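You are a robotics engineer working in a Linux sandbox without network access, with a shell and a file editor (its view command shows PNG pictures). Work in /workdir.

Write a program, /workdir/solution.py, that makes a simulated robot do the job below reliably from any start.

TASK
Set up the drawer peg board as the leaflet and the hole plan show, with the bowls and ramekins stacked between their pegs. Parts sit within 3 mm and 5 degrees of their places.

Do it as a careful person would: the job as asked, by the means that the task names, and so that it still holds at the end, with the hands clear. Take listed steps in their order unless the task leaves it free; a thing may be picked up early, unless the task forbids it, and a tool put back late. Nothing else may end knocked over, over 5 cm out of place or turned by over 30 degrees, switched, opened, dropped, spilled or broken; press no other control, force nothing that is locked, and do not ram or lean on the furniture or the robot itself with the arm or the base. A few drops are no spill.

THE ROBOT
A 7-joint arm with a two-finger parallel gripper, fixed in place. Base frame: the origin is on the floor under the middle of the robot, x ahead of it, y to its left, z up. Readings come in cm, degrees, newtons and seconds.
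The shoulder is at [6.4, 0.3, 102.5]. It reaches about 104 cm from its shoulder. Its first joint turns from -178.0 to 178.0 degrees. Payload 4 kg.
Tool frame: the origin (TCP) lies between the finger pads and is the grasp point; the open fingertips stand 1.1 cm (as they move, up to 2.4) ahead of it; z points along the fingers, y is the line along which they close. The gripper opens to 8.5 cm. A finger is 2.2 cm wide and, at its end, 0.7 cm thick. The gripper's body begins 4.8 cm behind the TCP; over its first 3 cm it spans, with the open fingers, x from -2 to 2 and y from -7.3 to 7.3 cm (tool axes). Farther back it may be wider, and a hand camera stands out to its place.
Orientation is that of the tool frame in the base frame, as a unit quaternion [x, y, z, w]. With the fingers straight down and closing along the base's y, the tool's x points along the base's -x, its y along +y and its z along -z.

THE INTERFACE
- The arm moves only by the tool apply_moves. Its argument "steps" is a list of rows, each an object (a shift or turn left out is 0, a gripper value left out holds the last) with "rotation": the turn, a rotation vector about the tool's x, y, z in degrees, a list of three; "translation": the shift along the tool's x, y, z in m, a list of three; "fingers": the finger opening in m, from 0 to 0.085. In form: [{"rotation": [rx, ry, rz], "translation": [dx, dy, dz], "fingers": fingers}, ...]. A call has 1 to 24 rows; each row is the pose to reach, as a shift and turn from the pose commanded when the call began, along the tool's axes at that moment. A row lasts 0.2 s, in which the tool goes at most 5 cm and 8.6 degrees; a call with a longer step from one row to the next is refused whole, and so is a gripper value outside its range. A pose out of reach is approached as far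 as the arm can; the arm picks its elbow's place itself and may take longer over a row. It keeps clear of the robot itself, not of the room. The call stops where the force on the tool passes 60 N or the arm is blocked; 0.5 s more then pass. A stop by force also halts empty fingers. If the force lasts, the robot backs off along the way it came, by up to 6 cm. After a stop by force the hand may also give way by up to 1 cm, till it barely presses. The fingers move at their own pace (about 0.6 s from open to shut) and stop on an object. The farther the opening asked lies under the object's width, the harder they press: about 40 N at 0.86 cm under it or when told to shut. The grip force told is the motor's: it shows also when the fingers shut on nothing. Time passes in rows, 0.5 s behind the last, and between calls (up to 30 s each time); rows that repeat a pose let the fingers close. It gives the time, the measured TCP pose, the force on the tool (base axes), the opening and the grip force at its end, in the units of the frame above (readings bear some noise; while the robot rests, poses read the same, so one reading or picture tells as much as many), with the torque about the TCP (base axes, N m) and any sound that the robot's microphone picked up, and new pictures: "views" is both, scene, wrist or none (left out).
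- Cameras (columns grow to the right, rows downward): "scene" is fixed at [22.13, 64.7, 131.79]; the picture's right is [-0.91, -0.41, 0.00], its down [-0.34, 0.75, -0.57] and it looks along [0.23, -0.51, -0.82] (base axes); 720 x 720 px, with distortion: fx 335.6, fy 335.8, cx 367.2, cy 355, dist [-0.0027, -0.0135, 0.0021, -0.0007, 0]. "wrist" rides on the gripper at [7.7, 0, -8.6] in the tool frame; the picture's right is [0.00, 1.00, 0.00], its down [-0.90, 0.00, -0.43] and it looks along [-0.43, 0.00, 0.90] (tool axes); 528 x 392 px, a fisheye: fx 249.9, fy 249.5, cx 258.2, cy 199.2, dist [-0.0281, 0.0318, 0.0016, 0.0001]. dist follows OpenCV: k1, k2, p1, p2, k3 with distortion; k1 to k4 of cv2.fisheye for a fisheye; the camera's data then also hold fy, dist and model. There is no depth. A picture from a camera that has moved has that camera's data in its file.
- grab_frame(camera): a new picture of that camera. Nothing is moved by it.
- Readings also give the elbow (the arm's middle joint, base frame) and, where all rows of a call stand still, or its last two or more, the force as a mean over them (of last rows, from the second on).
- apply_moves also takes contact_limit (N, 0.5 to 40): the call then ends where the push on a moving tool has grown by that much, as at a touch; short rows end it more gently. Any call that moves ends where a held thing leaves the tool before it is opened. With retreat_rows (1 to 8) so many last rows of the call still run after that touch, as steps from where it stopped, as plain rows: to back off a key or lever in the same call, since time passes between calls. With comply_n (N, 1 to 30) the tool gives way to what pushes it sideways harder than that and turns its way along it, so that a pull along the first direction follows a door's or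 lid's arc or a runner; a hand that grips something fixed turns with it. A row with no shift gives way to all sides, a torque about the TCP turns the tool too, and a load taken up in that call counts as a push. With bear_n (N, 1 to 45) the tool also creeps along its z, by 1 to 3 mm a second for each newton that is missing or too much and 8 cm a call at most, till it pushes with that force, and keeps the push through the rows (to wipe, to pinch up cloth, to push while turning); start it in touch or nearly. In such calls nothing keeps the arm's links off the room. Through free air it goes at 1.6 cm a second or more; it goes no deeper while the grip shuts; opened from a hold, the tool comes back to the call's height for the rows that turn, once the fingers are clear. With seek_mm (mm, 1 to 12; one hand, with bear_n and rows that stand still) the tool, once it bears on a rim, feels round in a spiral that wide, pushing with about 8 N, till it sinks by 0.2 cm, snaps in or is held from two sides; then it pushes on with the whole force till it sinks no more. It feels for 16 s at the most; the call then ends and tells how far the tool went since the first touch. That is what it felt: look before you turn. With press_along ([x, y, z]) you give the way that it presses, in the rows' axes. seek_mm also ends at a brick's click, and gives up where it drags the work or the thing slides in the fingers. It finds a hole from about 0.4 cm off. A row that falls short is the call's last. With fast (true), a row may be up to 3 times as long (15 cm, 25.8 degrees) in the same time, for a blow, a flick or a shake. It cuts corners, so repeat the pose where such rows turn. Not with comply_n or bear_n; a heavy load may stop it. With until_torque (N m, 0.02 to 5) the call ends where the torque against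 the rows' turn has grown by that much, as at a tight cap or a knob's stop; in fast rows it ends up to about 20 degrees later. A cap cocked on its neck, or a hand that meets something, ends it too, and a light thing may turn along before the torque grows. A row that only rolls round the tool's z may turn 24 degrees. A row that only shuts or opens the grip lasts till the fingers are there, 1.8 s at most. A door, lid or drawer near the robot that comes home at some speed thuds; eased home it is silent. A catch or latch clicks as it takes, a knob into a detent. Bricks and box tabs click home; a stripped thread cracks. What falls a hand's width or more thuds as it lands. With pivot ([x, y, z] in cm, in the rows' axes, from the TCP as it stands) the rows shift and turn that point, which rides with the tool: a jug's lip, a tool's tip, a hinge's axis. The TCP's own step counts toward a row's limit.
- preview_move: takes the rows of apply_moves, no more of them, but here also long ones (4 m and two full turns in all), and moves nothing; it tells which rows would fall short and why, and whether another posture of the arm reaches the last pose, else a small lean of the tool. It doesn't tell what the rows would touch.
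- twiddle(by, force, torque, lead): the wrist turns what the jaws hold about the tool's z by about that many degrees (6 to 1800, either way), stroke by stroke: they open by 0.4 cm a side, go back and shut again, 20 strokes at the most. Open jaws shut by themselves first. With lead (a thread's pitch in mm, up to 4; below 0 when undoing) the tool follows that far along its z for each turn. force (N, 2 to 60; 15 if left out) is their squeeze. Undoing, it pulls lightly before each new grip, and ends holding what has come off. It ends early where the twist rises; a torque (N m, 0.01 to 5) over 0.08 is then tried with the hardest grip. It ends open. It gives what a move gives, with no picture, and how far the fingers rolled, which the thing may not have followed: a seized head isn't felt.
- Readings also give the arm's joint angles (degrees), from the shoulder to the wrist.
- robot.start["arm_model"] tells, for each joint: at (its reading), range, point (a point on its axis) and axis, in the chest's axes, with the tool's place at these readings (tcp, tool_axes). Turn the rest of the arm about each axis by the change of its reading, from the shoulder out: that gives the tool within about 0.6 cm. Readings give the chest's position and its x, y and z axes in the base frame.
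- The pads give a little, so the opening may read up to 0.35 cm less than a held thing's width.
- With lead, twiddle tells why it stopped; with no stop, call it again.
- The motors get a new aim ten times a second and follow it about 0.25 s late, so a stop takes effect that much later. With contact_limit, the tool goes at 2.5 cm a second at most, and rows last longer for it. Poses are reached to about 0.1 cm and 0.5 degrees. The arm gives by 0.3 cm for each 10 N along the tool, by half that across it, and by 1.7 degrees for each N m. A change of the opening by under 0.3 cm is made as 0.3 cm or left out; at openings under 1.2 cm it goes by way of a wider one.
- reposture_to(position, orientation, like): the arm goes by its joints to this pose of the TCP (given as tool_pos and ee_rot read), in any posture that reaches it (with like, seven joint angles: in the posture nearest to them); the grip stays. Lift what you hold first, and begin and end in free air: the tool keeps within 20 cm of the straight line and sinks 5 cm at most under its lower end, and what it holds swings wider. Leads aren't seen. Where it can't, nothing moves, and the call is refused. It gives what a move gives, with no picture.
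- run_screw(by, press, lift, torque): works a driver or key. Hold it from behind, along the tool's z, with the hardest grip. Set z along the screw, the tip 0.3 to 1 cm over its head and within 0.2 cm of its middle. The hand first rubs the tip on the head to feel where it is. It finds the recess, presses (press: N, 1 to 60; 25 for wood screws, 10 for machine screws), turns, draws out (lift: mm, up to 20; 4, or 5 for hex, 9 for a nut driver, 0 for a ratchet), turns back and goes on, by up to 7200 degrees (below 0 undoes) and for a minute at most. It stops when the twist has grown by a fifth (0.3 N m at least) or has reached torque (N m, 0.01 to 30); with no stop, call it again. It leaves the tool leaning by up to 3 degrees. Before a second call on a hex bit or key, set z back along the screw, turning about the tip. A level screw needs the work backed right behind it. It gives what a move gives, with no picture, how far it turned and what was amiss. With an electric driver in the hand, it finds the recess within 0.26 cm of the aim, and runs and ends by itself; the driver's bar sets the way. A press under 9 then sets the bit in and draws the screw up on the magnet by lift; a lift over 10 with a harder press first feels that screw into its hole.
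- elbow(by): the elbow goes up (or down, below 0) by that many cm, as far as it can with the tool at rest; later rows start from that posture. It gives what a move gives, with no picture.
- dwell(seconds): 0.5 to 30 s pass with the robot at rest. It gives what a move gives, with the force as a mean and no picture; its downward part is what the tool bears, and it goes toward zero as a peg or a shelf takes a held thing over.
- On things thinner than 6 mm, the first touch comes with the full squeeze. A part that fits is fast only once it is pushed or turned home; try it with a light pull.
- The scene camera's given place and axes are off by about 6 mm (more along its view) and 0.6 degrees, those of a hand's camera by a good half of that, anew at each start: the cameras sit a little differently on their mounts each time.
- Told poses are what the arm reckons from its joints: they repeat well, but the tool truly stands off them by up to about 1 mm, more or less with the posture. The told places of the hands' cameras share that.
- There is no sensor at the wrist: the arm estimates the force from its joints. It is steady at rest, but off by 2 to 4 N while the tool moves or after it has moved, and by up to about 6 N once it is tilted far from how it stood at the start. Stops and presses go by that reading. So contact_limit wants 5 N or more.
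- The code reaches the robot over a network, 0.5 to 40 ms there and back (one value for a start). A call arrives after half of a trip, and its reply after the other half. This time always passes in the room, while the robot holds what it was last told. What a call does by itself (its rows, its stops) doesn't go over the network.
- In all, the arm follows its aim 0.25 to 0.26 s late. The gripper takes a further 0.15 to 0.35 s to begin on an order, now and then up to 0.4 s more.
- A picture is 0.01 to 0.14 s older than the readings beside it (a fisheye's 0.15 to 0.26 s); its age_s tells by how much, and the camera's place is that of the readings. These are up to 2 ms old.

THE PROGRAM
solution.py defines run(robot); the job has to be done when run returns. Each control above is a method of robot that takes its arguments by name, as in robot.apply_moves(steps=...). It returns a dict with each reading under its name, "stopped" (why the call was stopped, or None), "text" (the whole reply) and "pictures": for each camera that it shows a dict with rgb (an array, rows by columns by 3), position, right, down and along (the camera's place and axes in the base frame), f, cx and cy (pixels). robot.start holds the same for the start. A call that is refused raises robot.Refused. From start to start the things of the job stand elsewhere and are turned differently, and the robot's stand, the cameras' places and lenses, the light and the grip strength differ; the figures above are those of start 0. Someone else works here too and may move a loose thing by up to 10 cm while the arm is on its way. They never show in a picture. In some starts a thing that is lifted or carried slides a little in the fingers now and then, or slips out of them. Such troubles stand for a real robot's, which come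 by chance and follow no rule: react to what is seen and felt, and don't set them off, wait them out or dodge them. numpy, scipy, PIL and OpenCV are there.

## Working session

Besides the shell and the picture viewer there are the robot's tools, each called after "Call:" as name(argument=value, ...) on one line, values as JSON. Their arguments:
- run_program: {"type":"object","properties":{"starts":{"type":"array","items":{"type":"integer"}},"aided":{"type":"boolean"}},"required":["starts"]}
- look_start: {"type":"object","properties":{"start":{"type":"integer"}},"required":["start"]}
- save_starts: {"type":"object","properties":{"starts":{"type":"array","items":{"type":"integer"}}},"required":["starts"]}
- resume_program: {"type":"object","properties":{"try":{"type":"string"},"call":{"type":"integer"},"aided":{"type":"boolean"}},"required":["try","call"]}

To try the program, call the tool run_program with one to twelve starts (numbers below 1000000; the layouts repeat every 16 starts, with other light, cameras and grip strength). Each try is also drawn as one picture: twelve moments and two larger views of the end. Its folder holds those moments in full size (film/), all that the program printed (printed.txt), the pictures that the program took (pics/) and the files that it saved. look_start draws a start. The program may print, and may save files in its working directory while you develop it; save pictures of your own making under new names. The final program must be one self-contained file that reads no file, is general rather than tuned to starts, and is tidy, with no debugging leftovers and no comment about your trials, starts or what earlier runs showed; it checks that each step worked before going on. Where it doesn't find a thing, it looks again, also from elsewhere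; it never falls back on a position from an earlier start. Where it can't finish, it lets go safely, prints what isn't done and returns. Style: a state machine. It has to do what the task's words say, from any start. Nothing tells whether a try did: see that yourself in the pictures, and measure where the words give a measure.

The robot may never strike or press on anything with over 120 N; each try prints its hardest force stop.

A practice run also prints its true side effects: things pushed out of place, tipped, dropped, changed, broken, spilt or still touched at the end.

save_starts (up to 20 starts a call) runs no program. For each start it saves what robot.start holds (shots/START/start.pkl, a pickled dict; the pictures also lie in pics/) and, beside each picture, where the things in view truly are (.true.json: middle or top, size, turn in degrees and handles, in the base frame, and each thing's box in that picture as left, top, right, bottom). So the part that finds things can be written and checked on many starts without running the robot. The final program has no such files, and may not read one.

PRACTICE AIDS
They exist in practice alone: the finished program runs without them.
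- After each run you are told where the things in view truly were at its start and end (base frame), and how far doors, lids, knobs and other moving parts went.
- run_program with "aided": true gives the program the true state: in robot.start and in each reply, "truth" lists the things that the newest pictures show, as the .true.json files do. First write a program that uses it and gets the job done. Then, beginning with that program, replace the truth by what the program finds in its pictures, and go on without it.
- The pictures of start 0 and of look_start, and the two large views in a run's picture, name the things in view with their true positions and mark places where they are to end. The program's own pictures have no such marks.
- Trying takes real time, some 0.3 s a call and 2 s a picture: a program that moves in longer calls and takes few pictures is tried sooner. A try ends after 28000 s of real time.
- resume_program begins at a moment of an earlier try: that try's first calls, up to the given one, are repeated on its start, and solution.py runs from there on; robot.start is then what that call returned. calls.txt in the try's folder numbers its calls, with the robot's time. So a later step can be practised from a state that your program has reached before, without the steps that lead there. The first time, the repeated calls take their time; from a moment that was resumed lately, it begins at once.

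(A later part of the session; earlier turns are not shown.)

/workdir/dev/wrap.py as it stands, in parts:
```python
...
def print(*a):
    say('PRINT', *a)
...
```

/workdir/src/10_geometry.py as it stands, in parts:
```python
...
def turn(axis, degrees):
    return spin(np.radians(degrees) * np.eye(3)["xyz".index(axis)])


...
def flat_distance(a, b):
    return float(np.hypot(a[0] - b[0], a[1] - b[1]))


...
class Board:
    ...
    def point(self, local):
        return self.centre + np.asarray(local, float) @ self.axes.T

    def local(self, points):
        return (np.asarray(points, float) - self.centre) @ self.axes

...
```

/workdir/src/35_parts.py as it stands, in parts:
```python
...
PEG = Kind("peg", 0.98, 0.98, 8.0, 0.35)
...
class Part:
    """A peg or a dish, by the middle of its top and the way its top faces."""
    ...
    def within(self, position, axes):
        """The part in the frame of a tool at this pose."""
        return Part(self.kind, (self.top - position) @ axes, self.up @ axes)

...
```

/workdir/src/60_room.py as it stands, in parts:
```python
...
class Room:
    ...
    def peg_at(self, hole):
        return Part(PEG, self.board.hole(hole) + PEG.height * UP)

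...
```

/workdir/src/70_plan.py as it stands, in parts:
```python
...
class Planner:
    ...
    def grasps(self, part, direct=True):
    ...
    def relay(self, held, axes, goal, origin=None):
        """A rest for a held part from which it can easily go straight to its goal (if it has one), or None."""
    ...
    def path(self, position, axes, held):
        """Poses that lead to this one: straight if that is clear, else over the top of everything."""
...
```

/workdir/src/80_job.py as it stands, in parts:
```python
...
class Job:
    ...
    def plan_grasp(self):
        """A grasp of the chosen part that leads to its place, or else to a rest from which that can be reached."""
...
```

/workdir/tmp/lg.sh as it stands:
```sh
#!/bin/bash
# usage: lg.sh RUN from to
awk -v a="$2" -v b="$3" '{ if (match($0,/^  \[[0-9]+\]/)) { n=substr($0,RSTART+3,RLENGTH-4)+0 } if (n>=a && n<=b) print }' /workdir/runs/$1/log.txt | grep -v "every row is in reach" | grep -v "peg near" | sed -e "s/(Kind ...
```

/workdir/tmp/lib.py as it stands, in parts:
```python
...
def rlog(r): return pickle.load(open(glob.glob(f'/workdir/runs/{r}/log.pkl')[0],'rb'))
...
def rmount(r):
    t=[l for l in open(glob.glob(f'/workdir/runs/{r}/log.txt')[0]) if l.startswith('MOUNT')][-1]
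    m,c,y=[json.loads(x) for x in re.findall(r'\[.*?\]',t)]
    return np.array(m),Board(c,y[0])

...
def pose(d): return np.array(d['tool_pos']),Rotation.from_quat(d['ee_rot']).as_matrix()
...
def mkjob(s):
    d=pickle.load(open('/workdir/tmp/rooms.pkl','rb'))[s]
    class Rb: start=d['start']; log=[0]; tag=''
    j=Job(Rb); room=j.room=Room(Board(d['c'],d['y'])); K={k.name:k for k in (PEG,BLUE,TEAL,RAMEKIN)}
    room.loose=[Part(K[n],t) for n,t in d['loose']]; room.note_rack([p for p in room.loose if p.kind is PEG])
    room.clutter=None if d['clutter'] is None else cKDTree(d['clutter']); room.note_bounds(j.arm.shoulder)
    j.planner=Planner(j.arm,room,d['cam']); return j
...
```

```bash
cd /workdir && for d in runs/010_start10 runs/010_start5; do ls $d; grep -h -A7 "===" $d/log.txt $d/printed.txt 2>/dev/null | cut -c1-330 | grep -v "held\|board" | head -50; done
```

```text
calls.txt
film
film.png
log.pkl
log.txt
pics
printed.txt
solution.py
===  push (0, 0) tip at [0.04 0.03 0.2 ]
  [45] apply_ n=13 t=75.3 p=[54.12, 5.46, 82.64] F=[0.2, 0.3, 9.3] op=2.0 q=[1, 39, -8, 96, 7, 46, 10]   
   tip at [ 0.01 -0.02 -0.96]
  [46] apply_ n=12 t=78.2 p=[54.28, 5.55, 82.59] F=[-3.0, -1.1, 27.4] op=2.0 q=[1, 39, -8, 96, 7, 45, 10]   
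   tip at [ 0.25  0.1  -1.01]
  [47] apply_ n=4 t=79.5 p=[54.27, 5.55, 82.6] F=[-0.8, -0.4, 20.4] op=2.0 q=[1, 39, -8, 96, 6, 45, 10]   
options)
    ~~~~~~~^^^^^^^^^^^^^^^^^^^^^^^^^^^^^^^^^^^^^^^^^^^
calls.txt
film
film.png
log.pkl
log.txt
pics
printed.txt
solution.py
===  push (0, 0) tip at [0.04 0.02 0.27]
  [45] apply_ n=13 t=75.7 p=[36.86, 36.03, 82.74] F=[-0.8, -1.1, 10.6] op=1.96 q=[34, 40, -24, 98, 21, 47, -12]   
   tip at [ 0.05 -0.01 -0.98]
  [46] apply_ n=12 t=78.6 p=[36.9, 36.14, 82.11] F=[-0.4, -2.1, 16.1] op=1.96 q=[34, 40, -24, 98, 21, 46, -12]   
   tip at [ 0.14  0.16 -1.61]
  [47] apply_ n=4 t=80.0 p=[36.91, 36.14, 82.12] F=[0.6, -1.2, 9.1] op=1.96 q=[34, 40, -24, 98, 21, 46, -12]   
   tip at [ 0.12  0.15 -1.6 ]
  [48] apply_ n=4 t=81.3 p=[36.9, 36.14, 82.12] F=[1.5, 0.1, 3.3] op=1.96 q=[34, 40, -24, 98, 21, 46, -12]   
--
===  feel (0.08, 0) tip at [ 0.09 -0.02  0.22]
  [56] apply_ n=13 t=94.3 p=[37.18, 36.36, 83.11] F=[0.0, -0.2, 0.6] op=1.96 q=[34, 40, -24, 96, 20, 48, -11]  stopped in row 10: the force on the tool changed by as much as was asked; the commanded pose now lies on the row's line, as far along as the tool got ["stopped in row 10: the force on the tool changed by as much as was 
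   tip at [ 0.1  -0.02 -0.4 ]
  [57] apply_ n=6 t=96.0 p=[37.14, 36.39, 85.12] F=[1.1, 0.8, -1.6] op=1.96 q=[34, 38, -24, 96, 19, 51, -11]   
  [58] apply_ n=5 t=97.5 p=[36.8, 35.96, 87.03] F=[1.0, 0.5, -1.5] op=1.96 q=[33, 36, -25, 95, 18, 53, -10] PIC  
  [59] apply_ n=3 t=98.8 p=[37.08, 36.55, 84.54] F=[0.3, -0.4, 0.5] op=1.96 q=[34, 39, -24, 96, 19, 50, -11]   
--
===  feel (0, 0.1) tip at [0.06 0.08 0.21]
  [61] apply_ n=13 t=103.5 p=[37.14, 36.58, 83.11] F=[0.4, 1.7, -0.4] op=1.96 q=[34, 40, -23, 96, 20, 48, -11]  stopped in row 11: the force on the tool changed by as much as was asked; the commanded pose now lies on the row's line, as far along as the tool got ["stopped in row 11: the force on the tool changed by as much as was
   tip at [ 0.01  0.15 -0.4 ]
  [62] apply_ n=6 t=105.2 p=[37.15, 36.52, 85.11] F=[2.0, 0.4, -1.9] op=1.96 q=[34, 38, -24, 95, 19, 51, -10]   
  [63] apply_ n=5 t=106.7 p=[36.75, 36.03, 86.98] F=[0.9, 0.0, -2.0] op=1.96 q=[33, 36, -25, 95, 18, 53, -10] PIC  
  [64] apply_ n=3 t=108.0 p=[37.05, 36.46, 84.46] F=[0.8, 0.0, -1.0] op=1.96 q=[34, 38, -24, 96, 19, 50, -11]   
--
===  feel (-0.13, 0) tip at [-0.15  0.01  0.19]
  [66] apply_ n=13 t=112.6 p=[37.0, 36.5, 83.1] F=[0.7, 0.1, 0.5] op=1.96 q=[35, 40, -23, 97, 20, 48, -11]  stopped in row 10: the force on the tool changed by as much as was asked; the commanded pose now lies on the row's line, as far along as the tool got ["stopped in row 10: the force on the tool changed by as much as was ask
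   tip at [-0.14  0.03 -0.31]
  [67] apply_ n=6 t=114.3 p=[37.0, 36.47, 85.07] F=[0.5, -0.6, -3.0] op=1.96 q=[34, 38, -24, 96, 19, 50, -10]   
  [68] apply_ n=5 t=115.8 p=[36.73, 36.0, 86.97] F=[0.6, 0.7, -2.6] op=1.96 q=[34, 36, -25, 95, 18, 53, -10] PIC  
  [69] apply_ n=3 t=117.1 p=[37.48, 36.53, 84.33] F=[0.0, -0.7, -0.7] op=1.96 q=[34, 39, -23, 95, 19, 50, -10]   
--
===  seek (0.25, 0) tip at [ 0.25 -0.01  0.23]
   tip at [-0.2  -0.22 -1.19]
  [72] apply_ n=6 t=127.5 p=[36.94, 36.34, 84.11] F=[-0.2, 1.0, -2.4] op=1.96 q=[35, 38, -23, 97, 19, 49, -11]   
  [73] apply_ n=5 t=129.0 p=[36.78, 36.01, 86.98] F=[0.5, -0.2, -2.3] op=1.96 q=[34, 36, -24, 95, 17, 53, -10] PIC  
  [74] apply_ n=3 t=130.2 p=[36.88, 36.69, 84.24] F=[0.6, -0.7, -1.1] op=1.96 q=[35, 38, -23, 96, 19, 49, -11]   
--
===  seek (-0.2, 0.25) tip at [-0.15  0.3   0.24]
  [76] apply_ n=2 t=149.5 p=[36.77, 37.25, 82.89] F=[-3.2, -2.0, 6.9] op=1.96 q=[36, 40, -22, 96, 19, 48, -11]   ['the tool went since the first touch: [-0.13, 0.55, -0.19]']
   tip at [-0.32  0.82 -0.3 ]
  [77] apply_ n=6 t=151.2 p=[36.9, 37.14, 84.51] F=[0.5, -0.6, -2.4] op=1.96 q=[36, 38, -22, 95, 18, 50, -11]   
  [78] apply_ n=5 t=152.8 p=[36.92, 35.92, 86.7] F=[-0.2, 0.0, -2.0] op=1.96 q=[34, 36, -23, 96, 17, 52, -9] PIC  
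  [79] apply_ n=3 t=154.1 p=[36.95, 36.31, 86.17] F=[0.1, 0.0, -0.7] op=1.96 q=[35, 36, -23, 95, 17, 52, -10]   
--
===  seek (0, 0) tip at [ 0.05 -0.02  0.26]
  [81] apply_ n=2 t=175.1 p=[37.15, 35.63, 81.75] F=[1.7, 5.3, 7.3] op=1.96 q=[35, 40, -20, 99, 19, 44, -11]   ['the tool went since the first touch: [0.17, -0.63, -0.18]']
   tip at [ 0.26 -0.54 -3.42]
  [82] apply_ n=6 t=176.9 p=[37.03, 35.34, 83.24] F=[0.7, -0.4, -2.6] op=1.96 q=[35, 38, -21, 98, 18, 47, -10]   
  [83] apply_ n=2 t=177.8 p=[38.09, 37.25, 83.43] F=[0.2, -0.9, -1.0] op=1.96 q=[36, 41, -21, 92, 18, 51, -9]   
  [84] apply_ n=2 t=179.1 p=[38.2, 37.19, 83.43] F=[0.0, -0.7, -1.0] op=3.44 q=[36, 41, -21, 92, 18, 51, -9]   
  [85] apply_ n=4 t=180.5 p=[38.27, 37.36, 91.45] F=[-0.2, -0.4, -1.6] op=3.44 q=[35, 35, -23, 87, 15, 63, -6]   
```

```bash
cd /workdir && cat runs/033_start2/printed.txt; echo; cat runs/033_start12/printed.txt | grep -v "miss depth"; echo; grep -n "blocked\|upper arm" runs/033_start12/log.txt | cut -c1-330 | head
```

```text
   halted: DROPPED
   TRUE peg [-14.4 -12.4   0.5] tilt 71
   examined [-14.4  -11.97   0.75] 71 -88 0.88 ['truth-mine [ 0.04 -0.01 -0.12] tilt 71']
   setback CHOOSE 76
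   TRUE peg [-14.4 -12.4   0.5] tilt 71
   examined [-14.4  -11.98   0.77] 71 -88 0.91 ['truth-mine [ 0.04  0.02 -0.14] tilt 71']
   setback CHOOSE 112
   TRUE peg [-14.4 -12.4   0.5] tilt 71
   examined [-14.4  -12.01   0.82] 70 -88 0.89 ['truth-mine [ 0.06  0.02 -0.16] tilt 71']
   setback CHOOSE 147
   TRUE peg [-14.4 -12.4   0.5] tilt 71
   examined [-14.39 -11.97   0.71] 71 -89 0.89 ['truth-mine [ 0.03  0.   -0.07] tilt 71']
   setback CHOOSE 183
   TRUE peg [-14.4 -12.4   0.4] tilt 71
   examined [-14.39 -11.98   0.73] 71 -88 0.91 ['truth-mine [ 0.03  0.01 -0.12] tilt 71']
PRINT Not done: peg in A1, peg in C1, peg in A4, peg in C4, peg in C5, peg in C7, peg in E5, peg in E7, peg in A8, peg in B7, peg in B9, peg in C8, blue bowl 1, blue bowl 2, teal bowl 1, teal bowl 2, 

   halted: DROPPED
   TRUE peg [-16.8  -9.1   1. ] tilt 90
   examined [-16.93  -8.59   0.98] 90 -79 1.0 ['truth-mine [-0.02 -0.03 -0.01] tilt 90']
   relay to [ 4.   -0.    0.98]
   examined [4.   0.06 0.98] 90 20 0.95 ['truth-mine [-0.01 -0.01 -0.01] tilt 90']
   probed -0.03
   halted: DROPPED
   TRUE peg [-16.7   7.2   0.9] tilt 90
   examined [-16.85   7.69   0.98] 90 -76 0.91 ['truth-mine [ 0.03 -0.03 -0.03] tilt 90']
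   relay to [-7.   -0.    0.98]
   examined [-6.93 -0.13  0.98] 90 193 0.98 ['truth-mine [-0.01  0.01 -0.03] tilt 90']
   probed -0.04
   halted: DROPPED
   halted: DROPPED
   TRUE peg [-2.1 -4.6  1. ] tilt 90
   examined [-2.2  -4.19  0.98] 90 -83 0.95 ['truth-mine [ 0.05 -0.03 -0.02] tilt 90']
   relay to [ 6.   -0.    0.98]
   examined [ 6.07 -0.26  0.98] 90 178 1.0 ['truth-mine [-0.01 -0.02 -0.02] tilt 90']
   SWAPPED
   probed 0.91
   relay to [ 6.   -0.    0.98]
   examined [6.03 0.   0.98] 90 177 0.98 ['truth-mine [ 0.    0.07 -0.04] tilt 90']
   probed -0.06
   halted: DROPPED
   TRUE peg [ 3.3 -4.6  1. ] tilt 90
   examined [ 3.31 -4.1   0.98] 90 268 0.92 ['truth-mine [-0.01 -0.   -0.  ] tilt 90']
   relay to [ 8.   -0.    0.98]
   examined [8.08 0.02 0.98] 90 176 0.88 ['truth-mine [ 0.04 -0.   -0.  ] tilt 90']
   halted: stopped in row 4: the arm was blocked (upper arm on something outside); the commanded pose is now the measured one
   TRUE peg [7.6 0.1 1. ] tilt 90
   examined [8.08 0.07 0.98] 90 176 0.94 ['truth-mine [-0.01  0.01 -0.01] tilt 90']
   probed -0.01
   halted: DROPPED
   TRUE peg [11.2 -4.4  1. ] tilt 90
   examined [11.42 -3.98  0.98] 90 245 0.97 ['truth-mine [ 0.01 -0.    0.01] tilt 90']
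   relay to [10.    2.    0.98]
   examined [10.    1.86  0.98] 90 173 0.98 ['truth-mine [ 0.03 -0.06  0.01] tilt 90']
   halted: stopped in row 6: the arm was blocked (upper arm on something outside); the commanded pose is now the measured one
   TRUE peg [9.6 1.9 1. ] tilt 90
   examined [9.99 1.87 0.98] 90 173 1.0 ['truth-mine [ 0.02 -0.06 -0.01] tilt 90']
   halted: stopped in row 5: the arm was blocked (upper arm on something outside); the commanded pose is now the measured one
   TRUE peg [9.5 1.9 1. ] tilt 90
   examined [10.    1.86  0.98] 90 173 1.0 ['truth-mine [ 0.03 -0.03 -0.01] tilt 90']
   probed -0.0
   halted: DROPPED
   TRUE peg [ 11.9 -13.    1. ] tilt 91
   TRUE peg [ 12.2 -20.  -74.5] tilt 90
   examined [ 11.91 -13.45   0.98] 90 93 0.89 ['truth-mine [-0.07  0.   -0.02] tilt 91']
   relay to [13.    4.    0.98]
   examined [13.01  4.02  0.98] 90 170 0.95 ['truth-mine [-0.01  0.02 -0.02] tilt 90']
   probed 0.01
PRINT Not done: peg in B9, peg in C8, blue bowl 1, blue bowl 2, teal bowl 1, teal bowl 2, teal bowl 3, ramekin 1, ramekin 2, ramekin 3.

1029:  [521] apply_ n=12 t=1003.6 p=[50.15, -1.34, 87.59] F=[0.5, 0.9, 2.5] op=3.35 q=[-71, 55, -69, 116, 25, 27, 50] PIC stopped in row 4: the arm was blocked (upper arm on something outside); the commanded pose is now the measured one ['the upper arm leant on something, up to 115 N', 'hardest press of base, trunk or arm so far
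1030:   halted: stopped in row 4: the arm was blocked (upper arm on something outside); the commanded pose is now the measured one
1328:  [676] apply_ n=12 t=1303.4 p=[52.1, -3.22, 87.62] F=[-0.5, 0.9, 1.2] op=3.44 q=[-70, 56, -63, 110, 9, 31, 72] PIC stopped in row 6: the arm was blocked (upper arm on something outside); the commanded pose is now the measured one ['the upper arm leant on something, up to 104 N', 'hardest press of base, trunk or arm so far:
1329:   halted: stopped in row 6: the arm was blocked (upper arm on something outside); the commanded pose is now the measured one
1417:  [720] apply_ n=12 t=1385.9 p=[51.64, -3.25, 86.96] F=[-0.1, 0.4, 0.6] op=3.35 q=[-70, 55, -64, 113, 16, 27, 58] PIC stopped in row 5: the arm was blocked (upper arm on something outside); the commanded pose is now the measured one ['the upper arm leant on something, up to 25 N', 'hardest press of base, trunk or arm so far
1418:   halted: stopped in row 5: the arm was blocked (upper arm on something outside); the commanded pose is now the measured one
```

View /workdir/runs/033_start2/film.png

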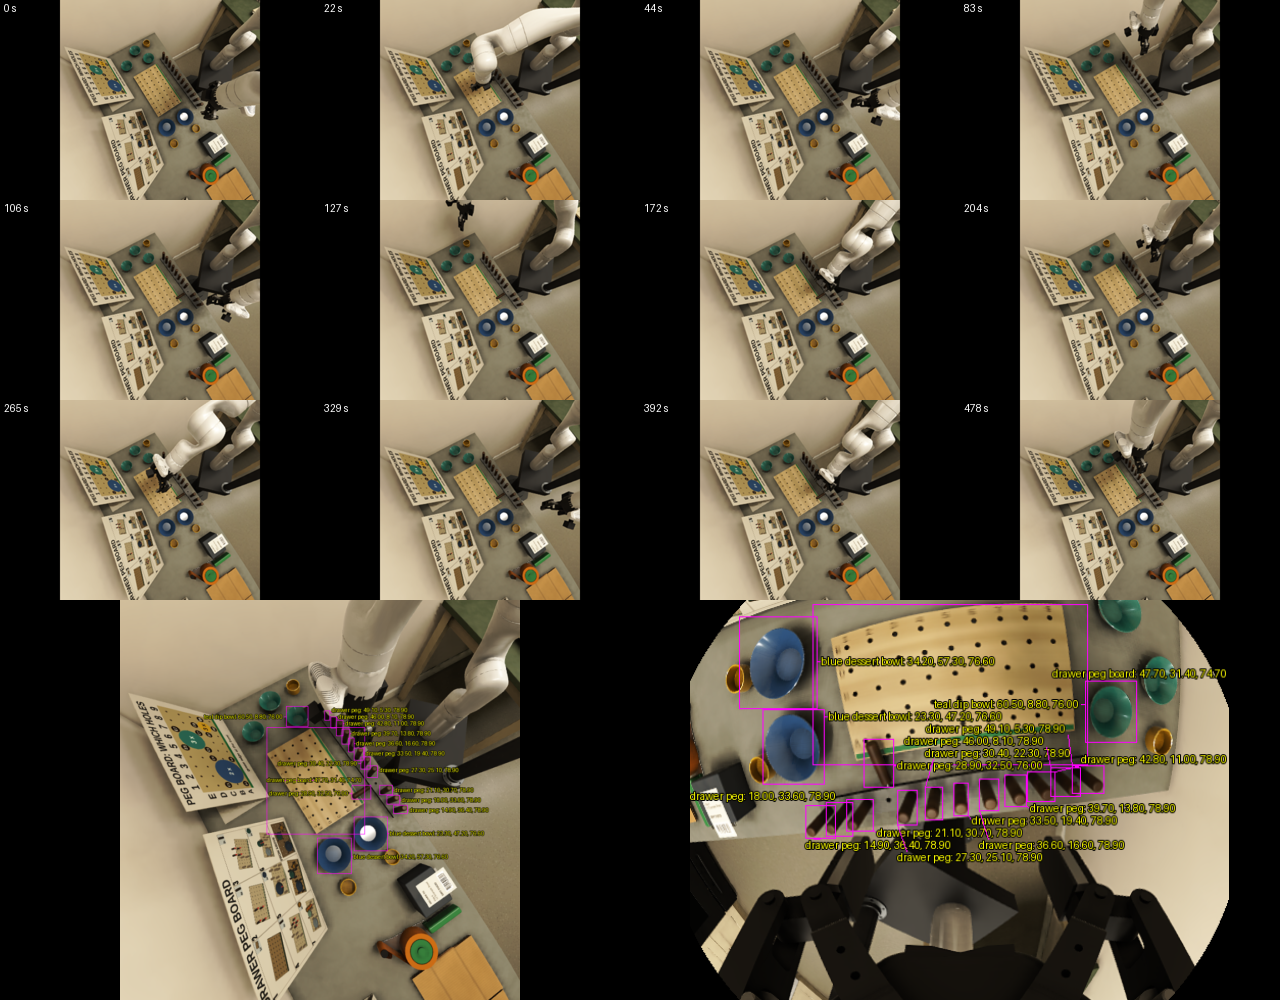

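```bash
cd /workdir && tmp/lg.sh 033_start12 505 523 150; tmp/lg.sh 033_start12 668 677 150; tmp/lg.sh 033_start12 712 721 150; python3 - <<'EOF'
exec(open('/workdir/tmp/lib.py').read())
L=rlog('033_start12'); m,B=rmount('033_start12')
for i in list(range(515,522))+list(range(672,677)):
    d=L[i][1]
    if 'elbow' in d: 
        p,R=pose(d); print(i,'elbow',d['elbow'],'local',B.local(np.array(d['elbow'])),'wrist',p-32.0*R[:,2], 'z',R[:,2])
print(B.centre,B.yaw)
EOF
```

```text
  [506] n=18 t=974.6 p=[51.72, 2.96, 89.94] F=[-0.8, 0.7, 0.8] op=1.96 q=[13, 29, 14, 97, -9, 54, -91] PIC  
   load [-0.01 -0.    0.08] [-0.   -1.22 -0.12] [[0.68 0.91 1.  ]] top [51.35 -0.98 88.16] lean 91.37 ['truth-mine [ 0.04 -0.1  -0.07] tilt 90']
## SET_DOWN ('peg', 'C5')
  [507] n=2 t=975.6 p=[51.67, 3.03, 89.92] F=[-0.6, 0.8, 0.1] op=1.96 q=[15, 29, 15, 97, -7, 55, -93]   
  [508] n=21 t=980.3 p=[51.75, 3.0, 80.37] F=[-0.4, 0.2, 1.2] op=1.96 q=[13, 38, 13, 103, -11, 40, -90]   
  [509] n=11 t=983.0 p=[51.73, 2.96, 79.0] F=[-0.7, 0.4, 1.0] op=1.96 q=[12, 40, 12, 103, -10, 38, -91]   
  [510] n=5 t=984.5 p=[51.71, 2.96, 78.47] F=[0.1, -0.2, 1.2] op=1.96 q=[12, 40, 11, 104, -10, 37, -91]   
  [511] n=4 t=985.9 p=[51.74, 2.98, 78.26] F=[-0.4, -0.1, 4.1] op=1.96 q=[12, 40, 11, 104, -10, 37, -91]   
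   set down at [0.01 0.03 0.17] False way [ 0.  0. -1.]
## RELEASE ('peg', 'C5')
  [512] n=2 t=987.2 p=[51.73, 2.98, 78.07] F=[0.6, 0.5, 1.4] op=3.04 q=[12, 41, 11, 104, -10, 37, -91]   
  [513] n=5 t=988.7 p=[51.76, 2.96, 81.12] F=[-0.8, 0.5, -0.1] op=3.04 q=[12, 37, 12, 103, -10, 41, -91]   
  [514] n=7 t=990.6 p=[51.75, 2.99, 87.2] F=[-0.5, 0.6, 0.2] op=3.04 q=[14, 32, 14, 99, -8, 50, -93] PIC  
## CHOOSE ('peg', 'C5')
## EXAMINE ('peg', 'C5')
  [516] n=19 t=995.0 p=[47.11, 7.64, 86.8] F=[-1.1, -0.2, 0.6] op=8.53 q=[7, 20, -7, 127, 22, 14, -29] PIC  
  [518] n=8 t=997.2 p=[47.79, -2.35, 86.73] F=[-1.2, -0.1, 0.5] op=8.53 q=[-22, 21, -20, 127, 18, 14, -8] PIC  
   ends [np.float64(2.303335130214691), np.float64(1.5853069736198946)] [array([0.93, 0.82, 0.8 ]), array([0.64, 0.82, 0.77])] [[0.31524717807769775, 
   examined [8.08 0.02 0.98] 90 176 0.88 ['truth-mine [ 0.04 -0.   -0.  ] tilt 90']
## CHOOSE ('peg', 'C5')
## APPROACH ('peg', 'C5')
  [520] n=5 t=1000.3 p=[49.19, -1.75, 86.9] F=[-0.8, 0.5, 1.2] op=3.35 q=[-64, 41, -59, 124, 24, 15, 29]   
  [521] n=12 t=1003.6 p=[50.15, -1.34, 87.59] F=[0.5, 0.9, 2.5] op=3.35 q=[-71, 55, -69, 116, 25, 27, 50] PIC stopped in row 4: the arm was blocked (u
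   halted: stopped in row 4: the arm was blocked (upper arm on something outside); the commanded pose is now the measured one
## RECOVER ('peg', 'C5')
  [522] elbow n=0 t=1007.2 p=[50.16, -1.32, 87.57] F=[-0.1, 0.7, 1.7] op=3.35 q=[-44, 34, -21, 117, -51, 38, 121]   ['out of reach, approached as far 
  [523] n=4 t=1008.5 p=[50.11, -1.34, 90.56] F=[0.6, 0.3, -0.2] op=3.35 q=[-44, 30, -20, 116, -48, 42, 116]   ['hardest press of base, trunk or arm so
  [668] n=5 t=1288.0 p=[53.69, 0.99, 81.15] F=[0.0, 0.2, 0.7] op=3.04 q=[20, 41, 28, 99, -22, 46, -81]   ['hardest press of base, trunk or arm so far:
  [669] n=7 t=1289.9 p=[53.74, 0.97, 87.2] F=[-1.8, 0.0, 0.7] op=3.04 q=[22, 36, 31, 96, -19, 54, -83] PIC  ['hardest press of base, trunk or arm so f
## CHOOSE ('peg', 'C7')
## EXAMINE ('peg', 'C7')
  [671] n=19 t=1294.3 p=[49.29, 5.8, 86.79] F=[-0.2, -0.1, 1.3] op=8.53 q=[12, 21, 3, 124, 7, 15, -14] PIC  ['hardest press of base, trunk or arm so f
  [673] n=8 t=1296.5 p=[49.55, -4.19, 86.69] F=[-0.9, 0.7, 0.4] op=8.53 q=[-16, 22, -10, 124, 3, 15, 6] PIC  ['hardest press of base, trunk or arm so 
   ends [np.float64(2.4493854154240005), np.float64(1.6844795877960594)] [array([0.91, 0.98, 0.93]), array([0.82, 0.77, 0.91])] [[0.30604156851768494,
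   examined [10.    1.86  0.98] 90 173 0.98 ['truth-mine [ 0.03 -0.06  0.01] tilt 90']
## CHOOSE ('peg', 'C7')
## APPROACH ('peg', 'C7')
  [675] n=5 t=1299.8 p=[50.87, -3.61, 86.91] F=[-0.3, 0.4, 0.4] op=3.44 q=[-61, 39, -53, 121, 6, 15, 44]   ['hardest press of base, trunk or arm so fa
  [676] n=12 t=1303.4 p=[52.1, -3.22, 87.62] F=[-0.5, 0.9, 1.2] op=3.44 q=[-70, 56, -63, 110, 9, 31, 72] PIC stopped in row 6: the arm was blocked (up
   halted: stopped in row 6: the arm was blocked (upper arm on something outside); the commanded pose is now the measured one
## RECOVER ('peg', 'C7')
  [677] elbow n=0 t=1306.5 p=[52.09, -3.19, 87.62] F=[-0.3, 0.7, 1.2] op=3.44 q=[-40, 37, -12, 111, -53, 48, 127]   ['out of reach, approached as far 
  [713] n=8 t=1372.1 p=[45.91, 25.25, 92.19] F=[-1.6, 1.0, 0.1] op=8.48 q=[18, 22, -19, 108, 12, 37, -11] PIC  ['hardest press of base, trunk or arm s
   bar [10.    1.92  1.14] 0.87 [9.9  1.88 0.97] 87 [0.95 0.91 0.88 0.92 0.83]
survey: seated 5 stacked [0, 0, 0] loose PPPPPPBBTTTRRRp
     peg [-20.2  -19.9    7.93] 0 [1. 1. 1. 1.]
     peg [ -7.64 -19.27   7.96] 0 [0.98 1.   0.78 1.  ]
     peg [ 21.71 -17.76   8.03] 0 [0.91 0.91 0.77 0.95 1.  ]
     peg [ 25.9  -17.57   7.97] 0 [1.   0.83 1.   1.   0.82]
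     peg [ 13.34 -18.19   7.94] 0 [0.85 0.98 0.96]
     peg [ 17.5  -17.99   7.98] 0 [0.95 0.85 0.64 0.6  0.67]
     blue bowl [-27.31  -8.06   3.5 ] 0 [1. 1. 1. 1.]
     blue bowl [-26.95   5.34   3.5 ] 0 [1. 1. 1. 1.]
     teal bowl [26.35 -5.87  2.29] 0 [1. 1. 1. 1.]
     teal bowl [39.63  4.26  2.29] 0 [1.   1.   0.92 0.92]
     teal bowl [25.03 10.69  2.29] 0 [1.   0.99 0.98 0.97]
     ramekin [ 37.01 -10.56   1.7 ] 0 [0.91 0.92 0.89 0.84]
     ramekin [-39.08  -3.6    1.7 ] 0 [0.91 0.93 0.84 0.87]
     ramekin [-37.75 -15.73   1.7 ] 0 [0.84 0.61 0.64 0.89]
     peg [5.93 2.29 1.2 ] 87 [0.95 0.91 0.88 0.92 0.83]
   TRUE peg [9.6 1.9 1. ] tilt 90
## CHOOSE ('peg', 'C7')
## EXAMINE ('peg', 'C7')
  [715] n=11 t=1377.9 p=[49.09, 5.89, 86.81] F=[-1.8, 0.8, 1.7] op=8.48 q=[8, 21, -2, 124, 14, 15, -20] PIC  ['hardest press of base, trunk or arm so 
  [717] n=8 t=1380.1 p=[49.46, -4.1, 86.76] F=[-0.8, 2.0, 1.6] op=8.48 q=[-20, 22, -15, 124, 10, 15, -1] PIC  ['hardest press of base, trunk or arm so
   ends [np.float64(1.7576120467009868), np.float64(2.3758472461592066)] [array([0.82, 0.84, 0.95]), array([0.89, 1.  , 0.95])] [[0.02928210236132145,
   examined [9.99 1.87 0.98] 90 173 1.0 ['truth-mine [ 0.02 -0.06 -0.01] tilt 90']
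## CHOOSE ('peg', 'C7')
## APPROACH ('peg', 'C7')
  [719] n=5 t=1383.7 p=[50.8, -3.55, 86.91] F=[-0.2, 1.1, 0.0] op=3.35 q=[-63, 40, -55, 121, 14, 15, 37]   ['hardest press of base, trunk or arm so fa
  [720] n=12 t=1385.9 p=[51.64, -3.25, 86.96] F=[-0.1, 0.4, 0.6] op=3.35 q=[-70, 55, -64, 113, 16, 27, 58] PIC stopped in row 5: the arm was blocked (
   halted: stopped in row 5: the arm was blocked (upper arm on something outside); the commanded pose is now the measured one
## RECOVER ('peg', 'C7')
  [721] elbow n=0 t=1389.2 p=[51.65, -3.24, 86.98] F=[-1.0, 0.6, 0.8] op=3.35 q=[-43, 36, -17, 114, -52, 41, 121]   ['out of reach, approached as far 
516 elbow [20.1, 1.11, 142.1] local [ 10.62 -31.54  66.56] wrist [ 36.11   6.77 116.84] z [ 0.34  0.03 -0.94]
518 elbow [19.7, -6.19, 141.81] local [ 17.92 -31.76  66.27] wrist [ 36.85  -3.14 116.79] z [ 0.34  0.02 -0.94]
520 elbow [17.21, -24.9, 134.5] local [ 36.69 -33.81  58.96] wrist [ 36.4  -13.6  113.73] z [ 0.4   0.37 -0.84]
521 elbow [16.3, -32.7, 126.91] local [ 44.51 -34.53  51.37] wrist [ 39.05 -18.8  112.  ] z [ 0.35  0.55 -0.76]
673 elbow [20.91, -4.81, 141.51] local [ 16.51 -30.59  65.97] wrist [ 38.59  -4.46 116.75] z [ 0.34  0.01 -0.94]
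675 elbow [17.9, -23.4, 135.4] local [ 35.17 -33.15  59.86] wrist [ 37.53 -14.98 113.68] z [ 0.42  0.36 -0.84]
676 elbow [17.19, -32.6, 126.6] local [ 44.39 -33.65  51.06] wrist [ 41.24 -22.32 110.89] z [ 0.34  0.6  -0.73]
[51.88 10.97 75.54] -91.36090047985266
```

```bash
cd /workdir && ls runs | grep "^01[6-9]\|^02[01]" | tr '\n' ' '; cat > tmp/t83.py <<'EOF'
exec(open('/workdir/tmp/lib.py').read())
import sys,os
rows=[]
for r in sorted(os.listdir('runs')):
    if not r[:3] in sys.argv[1:]: continue
    if not os.path.exists(f'runs/{r}/log.txt'): continue
    m,B=rmount(r); tag=''; E=[]; S=np.array([6.4,0.3,102.5]); ne=0
    for l in open(f'runs/{r}/log.txt'):
        if l.startswith('##'): tag=l.split()[1]
        k=re.match(r'  \[(\d+)\] (\w+) .*q=\[(.*?)\]',l)
        if k:
            q=np.array(eval(k[3]),float); ne+=k[2]=='elbow'
            e=S+42*np.array([np.sin(np.radians(q[1]))*np.cos(np.radians(q[0])),np.sin(np.radians(q[1]))*np.sin(np.radians(q[0])),np.cos(np.radians(q[1]))])
            E.append((B.local(e)[0],int(k[1]),tag,q))
    E=E[3:]; b=max(E,key=lambda e:e[0]); a=min(E,key=lambda e:e[0])
    print(r,'shoulder u',round(B.local(S)[0]),'elbow u max',round(b[0]),b[1:3],b[3].astype(int),'min',round(a[0]),'elbow calls',ne,'max|q3|',max(abs(e[3][2]) for e in E))
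EOF
python3 tmp/t83.py 018 019 020 021 033
```

```text
018_start11 018_start14 018_start15 018_start2 018_start3 018_start5 018_start6 018_start8 019_start2 020_start2 021_start208 021_start209 021_start210 021_start212 021_start215 021_start217 021_start219 021_start223 018_start11 shoulder u 2 elbow u max 15 (26, 'SURVEY') [17 32 -6 74  3 63  1] min -10 elbow calls 2 max|q3| 39.0
018_start14 shoulder u 6 elbow u max 21 (428, 'GRASP') [ 20  56  24  71 -24  57  16] min -23 elbow calls 5 max|q3| 44.0
018_start15 shoulder u 1 elbow u max 22 (474, 'GRASP') [  5  55 -19  79  44  19  56] min -20 elbow calls 4 max|q3| 36.0
018_start2 shoulder u -8 elbow u max 12 (287, 'GRASP') [ -4  40 -17 128 155  22 -60] min -45 elbow calls 22 max|q3| 114.0
018_start3 shoulder u 17 elbow u max 30 (341, 'GRASP') [  9  40 -18  88  28  23  69] min -10 elbow calls 0 max|q3| 38.0
018_start5 shoulder u 7 elbow u max 33 (351, 'APPROACH') [-34  40 -40 131  29  -4 114] min -27 elbow calls 32 max|q3| 88.0
018_start6 shoulder u 6 elbow u max 32 (281, 'APPROACH') [-78  39 -40 132  27  -5 117] min -28 elbow calls 44 max|q3| 138.0
018_start8 shoulder u -3 elbow u max 18 (391, 'GRASP') [ 5 50 -3 92 14  7 78] min -30 elbow calls 6 max|q3| 48.0Traceback (most recent call last):
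  File "/workdir/tmp/t83.py", line 7, in <module>
    m,B=rmount(r); tag=''; E=[]; S=np.array([6.4,0.3,102.5]); ne=0
        ~~~~~~^^^
  File "<string>", line 28, in rmount
IndexError: list index out of range
```

```bash
cd /workdir && python3 tmp/t83.py 021 033 029 2>&1 | cut -c1-160; sed -n 1,200p src/10_geometry.py | grep -n "def between" -A22; grep -n "def beyond" -A6 src/*.py
```

```text
021_start208 shoulder u 8 elbow u max 32 (295, 'GRASP') [-19  48 -18 102 -44  24  15] min -19 elbow calls 6 max|q3| 65.0
021_start209 shoulder u 1 elbow u max 30 (276, 'APPROACH') [-28  46 -27 101 -23  35  14] min -21 elbow calls 1 max|q3| 41.0
021_start210 shoulder u -8 elbow u max 17 (330, 'INSERT') [ -5  51  10 106 -81  64 -26] min -17 elbow calls 12 max|q3| 74.0
021_start212 shoulder u 10 elbow u max 29 (258, 'CARRY') [ 13  60 -65  74  22  63 159] min -16 elbow calls 8 max|q3| 68.0
021_start215 shoulder u 11 elbow u max 33 (492, 'CARRY') [  0  49 -48  91   9  32  53] min -15 elbow calls 4 max|q3| 48.0
021_start217 shoulder u -1 elbow u max 19 (354, 'GRASP') [11 57 -8 71 18 20 76] min -27 elbow calls 2 max|q3| 35.0
021_start219 shoulder u 2 elbow u max 20 (542, 'GRASP') [ 22  57  12  65 -12  59   8] min -18 elbow calls 10 max|q3| 38.0
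021_start223 shoulder u 1 elbow u max 24 (247, 'RELEASE') [  8  72 -63  60  26  70 172] min -22 elbow calls 8 max|q3| 67.0
029_start0 shoulder u 8 elbow u max 41 (745, 'APPROACH') [-21  81 -80  96  27  58  80] min -29 elbow calls 21 max|q3| 80.0
029_start11 shoulder u 3 elbow u max 35 (673, 'APPROACH') [-15  58 -40  88  10  22  52] min -20 elbow calls 9 max|q3| 52.0
029_start14 shoulder u 6 elbow u max 35 (1632, 'APPROACH') [-23  48 -63 108  27  40  47] min -29 elbow calls 37 max|q3| 75.0
029_start5 shoulder u 7 elbow u max 42 (135, 'APPROACH') [-17  81 -68  84  17  57  94] min -19 elbow calls 10 max|q3| 76.0
029_start7 shoulder u 11 elbow u max 43 (3493, 'APPROACH') [ -6  84 -83  83  30  64  79] min -20 elbow calls 124 max|q3| 83.0
033_start1 shoulder u 1 elbow u max 39 (632, 'APPROACH') [-23  86 -74  80  25  61  88] min -22 elbow calls 14 max|q3| 78.0
033_start12 shoulder u 12 elbow u max 44 (676, 'APPROACH') [-70  56 -63 110   9  31  72] min -29 elbow calls 16 max|q3| 80.0
033_start2 shoulder u -8 elbow u max 13 (200, 'SURVEY') [-14  36 -17  76  12  60  -5] min -15 elbow calls 2 max|q3| 63.0
033_start4 shoulder u 10 elbow u max 36 (276, 'APPROACH') [  0  62 -32  81 -24  58 121] min -12 elbow calls 12 max|q3| 52.0
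033_start6 shoulder u 6 elbow u max 38 (382, 'GRASP') [-71  54 -62 108  23  36 156] min -22 elbow calls 21 max|q3| 83.0
033_start8 shoulder u -3 elbow u max 35 (892, 'APPROACH') [-22  82 -69  97  22  51  91] min -42 elbow calls 13 max|q3| 79.0
72:def between(path, step):
73-    """Poses at most `step` cm and 7.5 degrees apart along a path of poses, slowing down at each of them."""
74-    poses = []
75-    for (position, axes), (goal, goal_axes) in zip(path, path[1:]):
76-        swing = Rotation.from_matrix(axes.T @ goal_axes).as_rotvec()
77-        count = int(max(np.linalg.norm(goal - position) / step, np.degrees(np.linalg.norm(swing)) / 7.5) + 0.999)
78-        pace = np.array([0.5, *np.ones(count - 1), 0.5, 0.0] if count > 1 else [1.0, 0.0])
79-        poses += [(position + part * (goal - position), axes @ spin(part * swing)) for part in np.cumsum(pace) / pace.sum()]
80-    return poses
81-
82-
83-def hand_axes(facing, pitch=0.0, roll=0.0):
84-    """Tool axes with the fingers down and the camera on the side of the compass angle `facing`.
85-
86-    A pitch swings the fingertips toward the camera's side, a roll toward the tool's +y.
87-    """
88-    return turn("z", facing) @ np.diag([1.0, -1.0, -1.0]) @ turn("y", pitch) @ turn("x", -roll)
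89-
90-
91-class View:
92-    """A picture with its camera; `mount` corrects the told place (turn and shift in camera axes)."""
93-
94-    def __init__(self, picture, mount=np.zeros(6)):
src/10_geometry.py:56:def beyond(hull, points):
src/10_geometry.py-57-    """How far points lie outside a hull, in plan; below zero inside."""
src/10_geometry.py-58-    return (points[..., :2] @ hull.equations[:, :2].T + hull.equations[:, 2]).max(-1)
src/10_geometry.py-59-
src/10_geometry.py-60-
src/10_geometry.py-61-def angle_between(a, b):
src/10_geometry.py-62-    return float(np.degrees(np.arccos(np.clip((np.trace(a.T @ b) - 1) / 2, -1, 1))))
```

```bash
cd /workdir && cat > tmp/t84.py <<'EOF'
exec(open('/workdir/tmp/lib.py').read())
j=mkjob(2); room=j.room; B=room.board
pegs=sorted([p for p in room.loose if p.kind is PEG],key=lambda p:flat_distance(p.top,room.peg_at('A1').top))
room.loose.remove(pegs[0])
up=-(turn('z',B.yaw-88)@turn('y',19))[:,0]
mid=B.point([-14.4,-11.97,0.75]); peg=Part(PEG,mid+4*up,up); print(peg.lean,B.local(peg.top))
room.loose.append(peg); j.slot=(PEG,'A1'); j.part=peg
t=time.time()
print('direct',len(j.planner.grasps(peg)),'other',len(j.planner.grasps(peg,False)),time.time()-t)
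for g in j.planner.grasps(peg,False)[:6]:
    held=peg.within(g.position,g.axes); print(B.local(g.position),g.cost,held.top,held.up,j.planner.relay(held,g.axes,room.peg_at('A1'),peg) is not None,j.planner.relay(held,g.axes,None,peg) is not None)
print(j.plan_grasp(),time.time()-t)
for p in room.loose: print(p.kind.name,B.local(p.top))
EOF
python3 tmp/t84.py; tmp/lg.sh 033_start2 66 80 200 | grep -v "^  \["
```

```text
71.0 [-14.53  -8.19   2.05]
direct 0 other 24 0.3160395622253418
[-14.45 -10.65   2.89] 0.7473056659159704 [ 2.46 -0.    0.84] [ 0.95 -0.   -0.33] False False
[-14.35 -13.29   1.98] 0.7505228099333865 [ 5.11 -0.   -0.07] [ 0.95 -0.   -0.33] False False
[-14.49  -9.32   3.35] 1.4458452806832385 [1.13 0.   1.29] [ 0.95 -0.   -0.33] False False
[-14.45 -10.65   2.89] 1.4473056659159702 [ 2.46 -0.    0.84] [ 0.95 -0.   -0.33] False False
[-14.35 -13.29   1.98] 1.4505228099333862 [ 5.11 -0.   -0.07] [ 0.95 -0.   -0.33] False False
[-14.31 -14.62   1.52] 1.452300188549168 [ 6.43  0.   -0.53] [ 0.95 -0.   -0.33] False False
None 23.964606046676636
peg [  6.39 -18.49   7.99]
peg [ -1.99 -18.72   7.96]
peg [-27.17 -19.42   7.92]
peg [ 18.98 -18.14   8.  ]
peg [ -6.2  -18.84   7.9 ]
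peg [-18.79 -19.18   7.96]
peg [ 14.78 -18.27   8.  ]
peg [ 10.6  -18.38   7.99]
peg [-10.38 -18.95   7.91]
peg [-22.97 -19.31   7.92]
peg [  2.2  -18.61   8.  ]
blue bowl [-28.6   -5.79   3.5 ]
blue bowl [-27.73   9.03   3.5 ]
teal bowl [24.79 -7.73  2.29]
teal bowl [36.54 -1.93  2.29]
teal bowl [28.37 10.25  2.29]
ramekin [-39.75  -7.93   1.7 ]
ramekin [ 38.23 -13.65   1.7 ]
ramekin [-39.61  10.71   1.7 ]
peg [-14.53  -8.19   2.05]
   bar [-14.49 -12.07   1.01] 0.79 [-14.38 -11.98   0.79] 71 [0.83 0.67 0.85 0.36 0.88]
   bar [-11.88 -21.56   1.01] 0.55 [-11.59 -21.37   1.27] 76 [0.55 0.55 0.04]
survey: seated 0 stacked [0, 0, 0] loose PPPPPPPPPPBBTTTRRRp
     peg [ -6.26 -18.82   7.91] 0 [1.   0.87]
     peg [-18.83 -19.12   7.98] 0 [1.   0.94]
     peg [ 10.57 -18.38   7.92] 0 [1.   0.97]
     peg [ 14.77 -18.26   7.97] 0 [0.98 0.85 0.6  0.43]
     peg [  2.15 -18.6    7.9 ] 0 [0.98 0.94]
     peg [-23.01 -19.23   7.98] 0 [0.94 0.95 0.88]
     peg [ 18.96 -18.16   7.96] 0 [0.95 0.86 0.97 0.79]
     peg [ -2.05 -18.72   7.9 ] 0 [0.94 0.73]
     peg [  6.36 -18.49   7.9 ] 0 [0.92 0.86]
     peg [-27.2  -19.35   7.95] 0 [0.94 0.88 0.8 ]
     blue bowl [-28.59  -5.71   3.5 ] 0 [1. 1. 1. 1.]
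     blue bowl [-27.75   9.1    3.5 ] 0 [1.   1.   1.   0.67]
     teal bowl [24.78 -7.76  2.29] 0 [1. 1. 1. 1.]
     teal bowl [36.54 -1.97  2.29] 0 [1. 1. 1. 1.]
     teal bowl [28.39 10.21  2.29] 0 [1.   1.   0.99 0.98]
     ramekin [-39.77  -7.86   1.7 ] 0 [0.89 0.91 0.9  1.  ]
     ramekin [ 38.27 -13.7    1.7 ] 0 [1.   0.99 0.99 0.71]
     ramekin [-39.87  11.     1.19] 0 [0.92 0.97]
     peg [-14.48  -8.2    2.08] 71 [0.83 0.67 0.85 0.36 0.88]
   TRUE peg [-14.4 -12.4   0.5] tilt 71
## CHOOSE ('peg', 'A1')
## EXAMINE ('peg', 'A1')
   ends [np.float64(2.931954473257065), np.float64(1.6761550827121194)] [array([0.75, 1.  , 0.75]), array([0.8 , 0.77, 0.66])] [[0.8989396095275879, 0.28301486372947693], [0.026699433103203773, 0.0812
   examined [-14.4  -11.97   0.75] 71 -88 0.88 ['truth-mine [ 0.04 -0.01 -0.12] tilt 71']
## CHOOSE ('peg', 'A1')
   setback CHOOSE 76
## SURVEY ('peg', 'A1')
```

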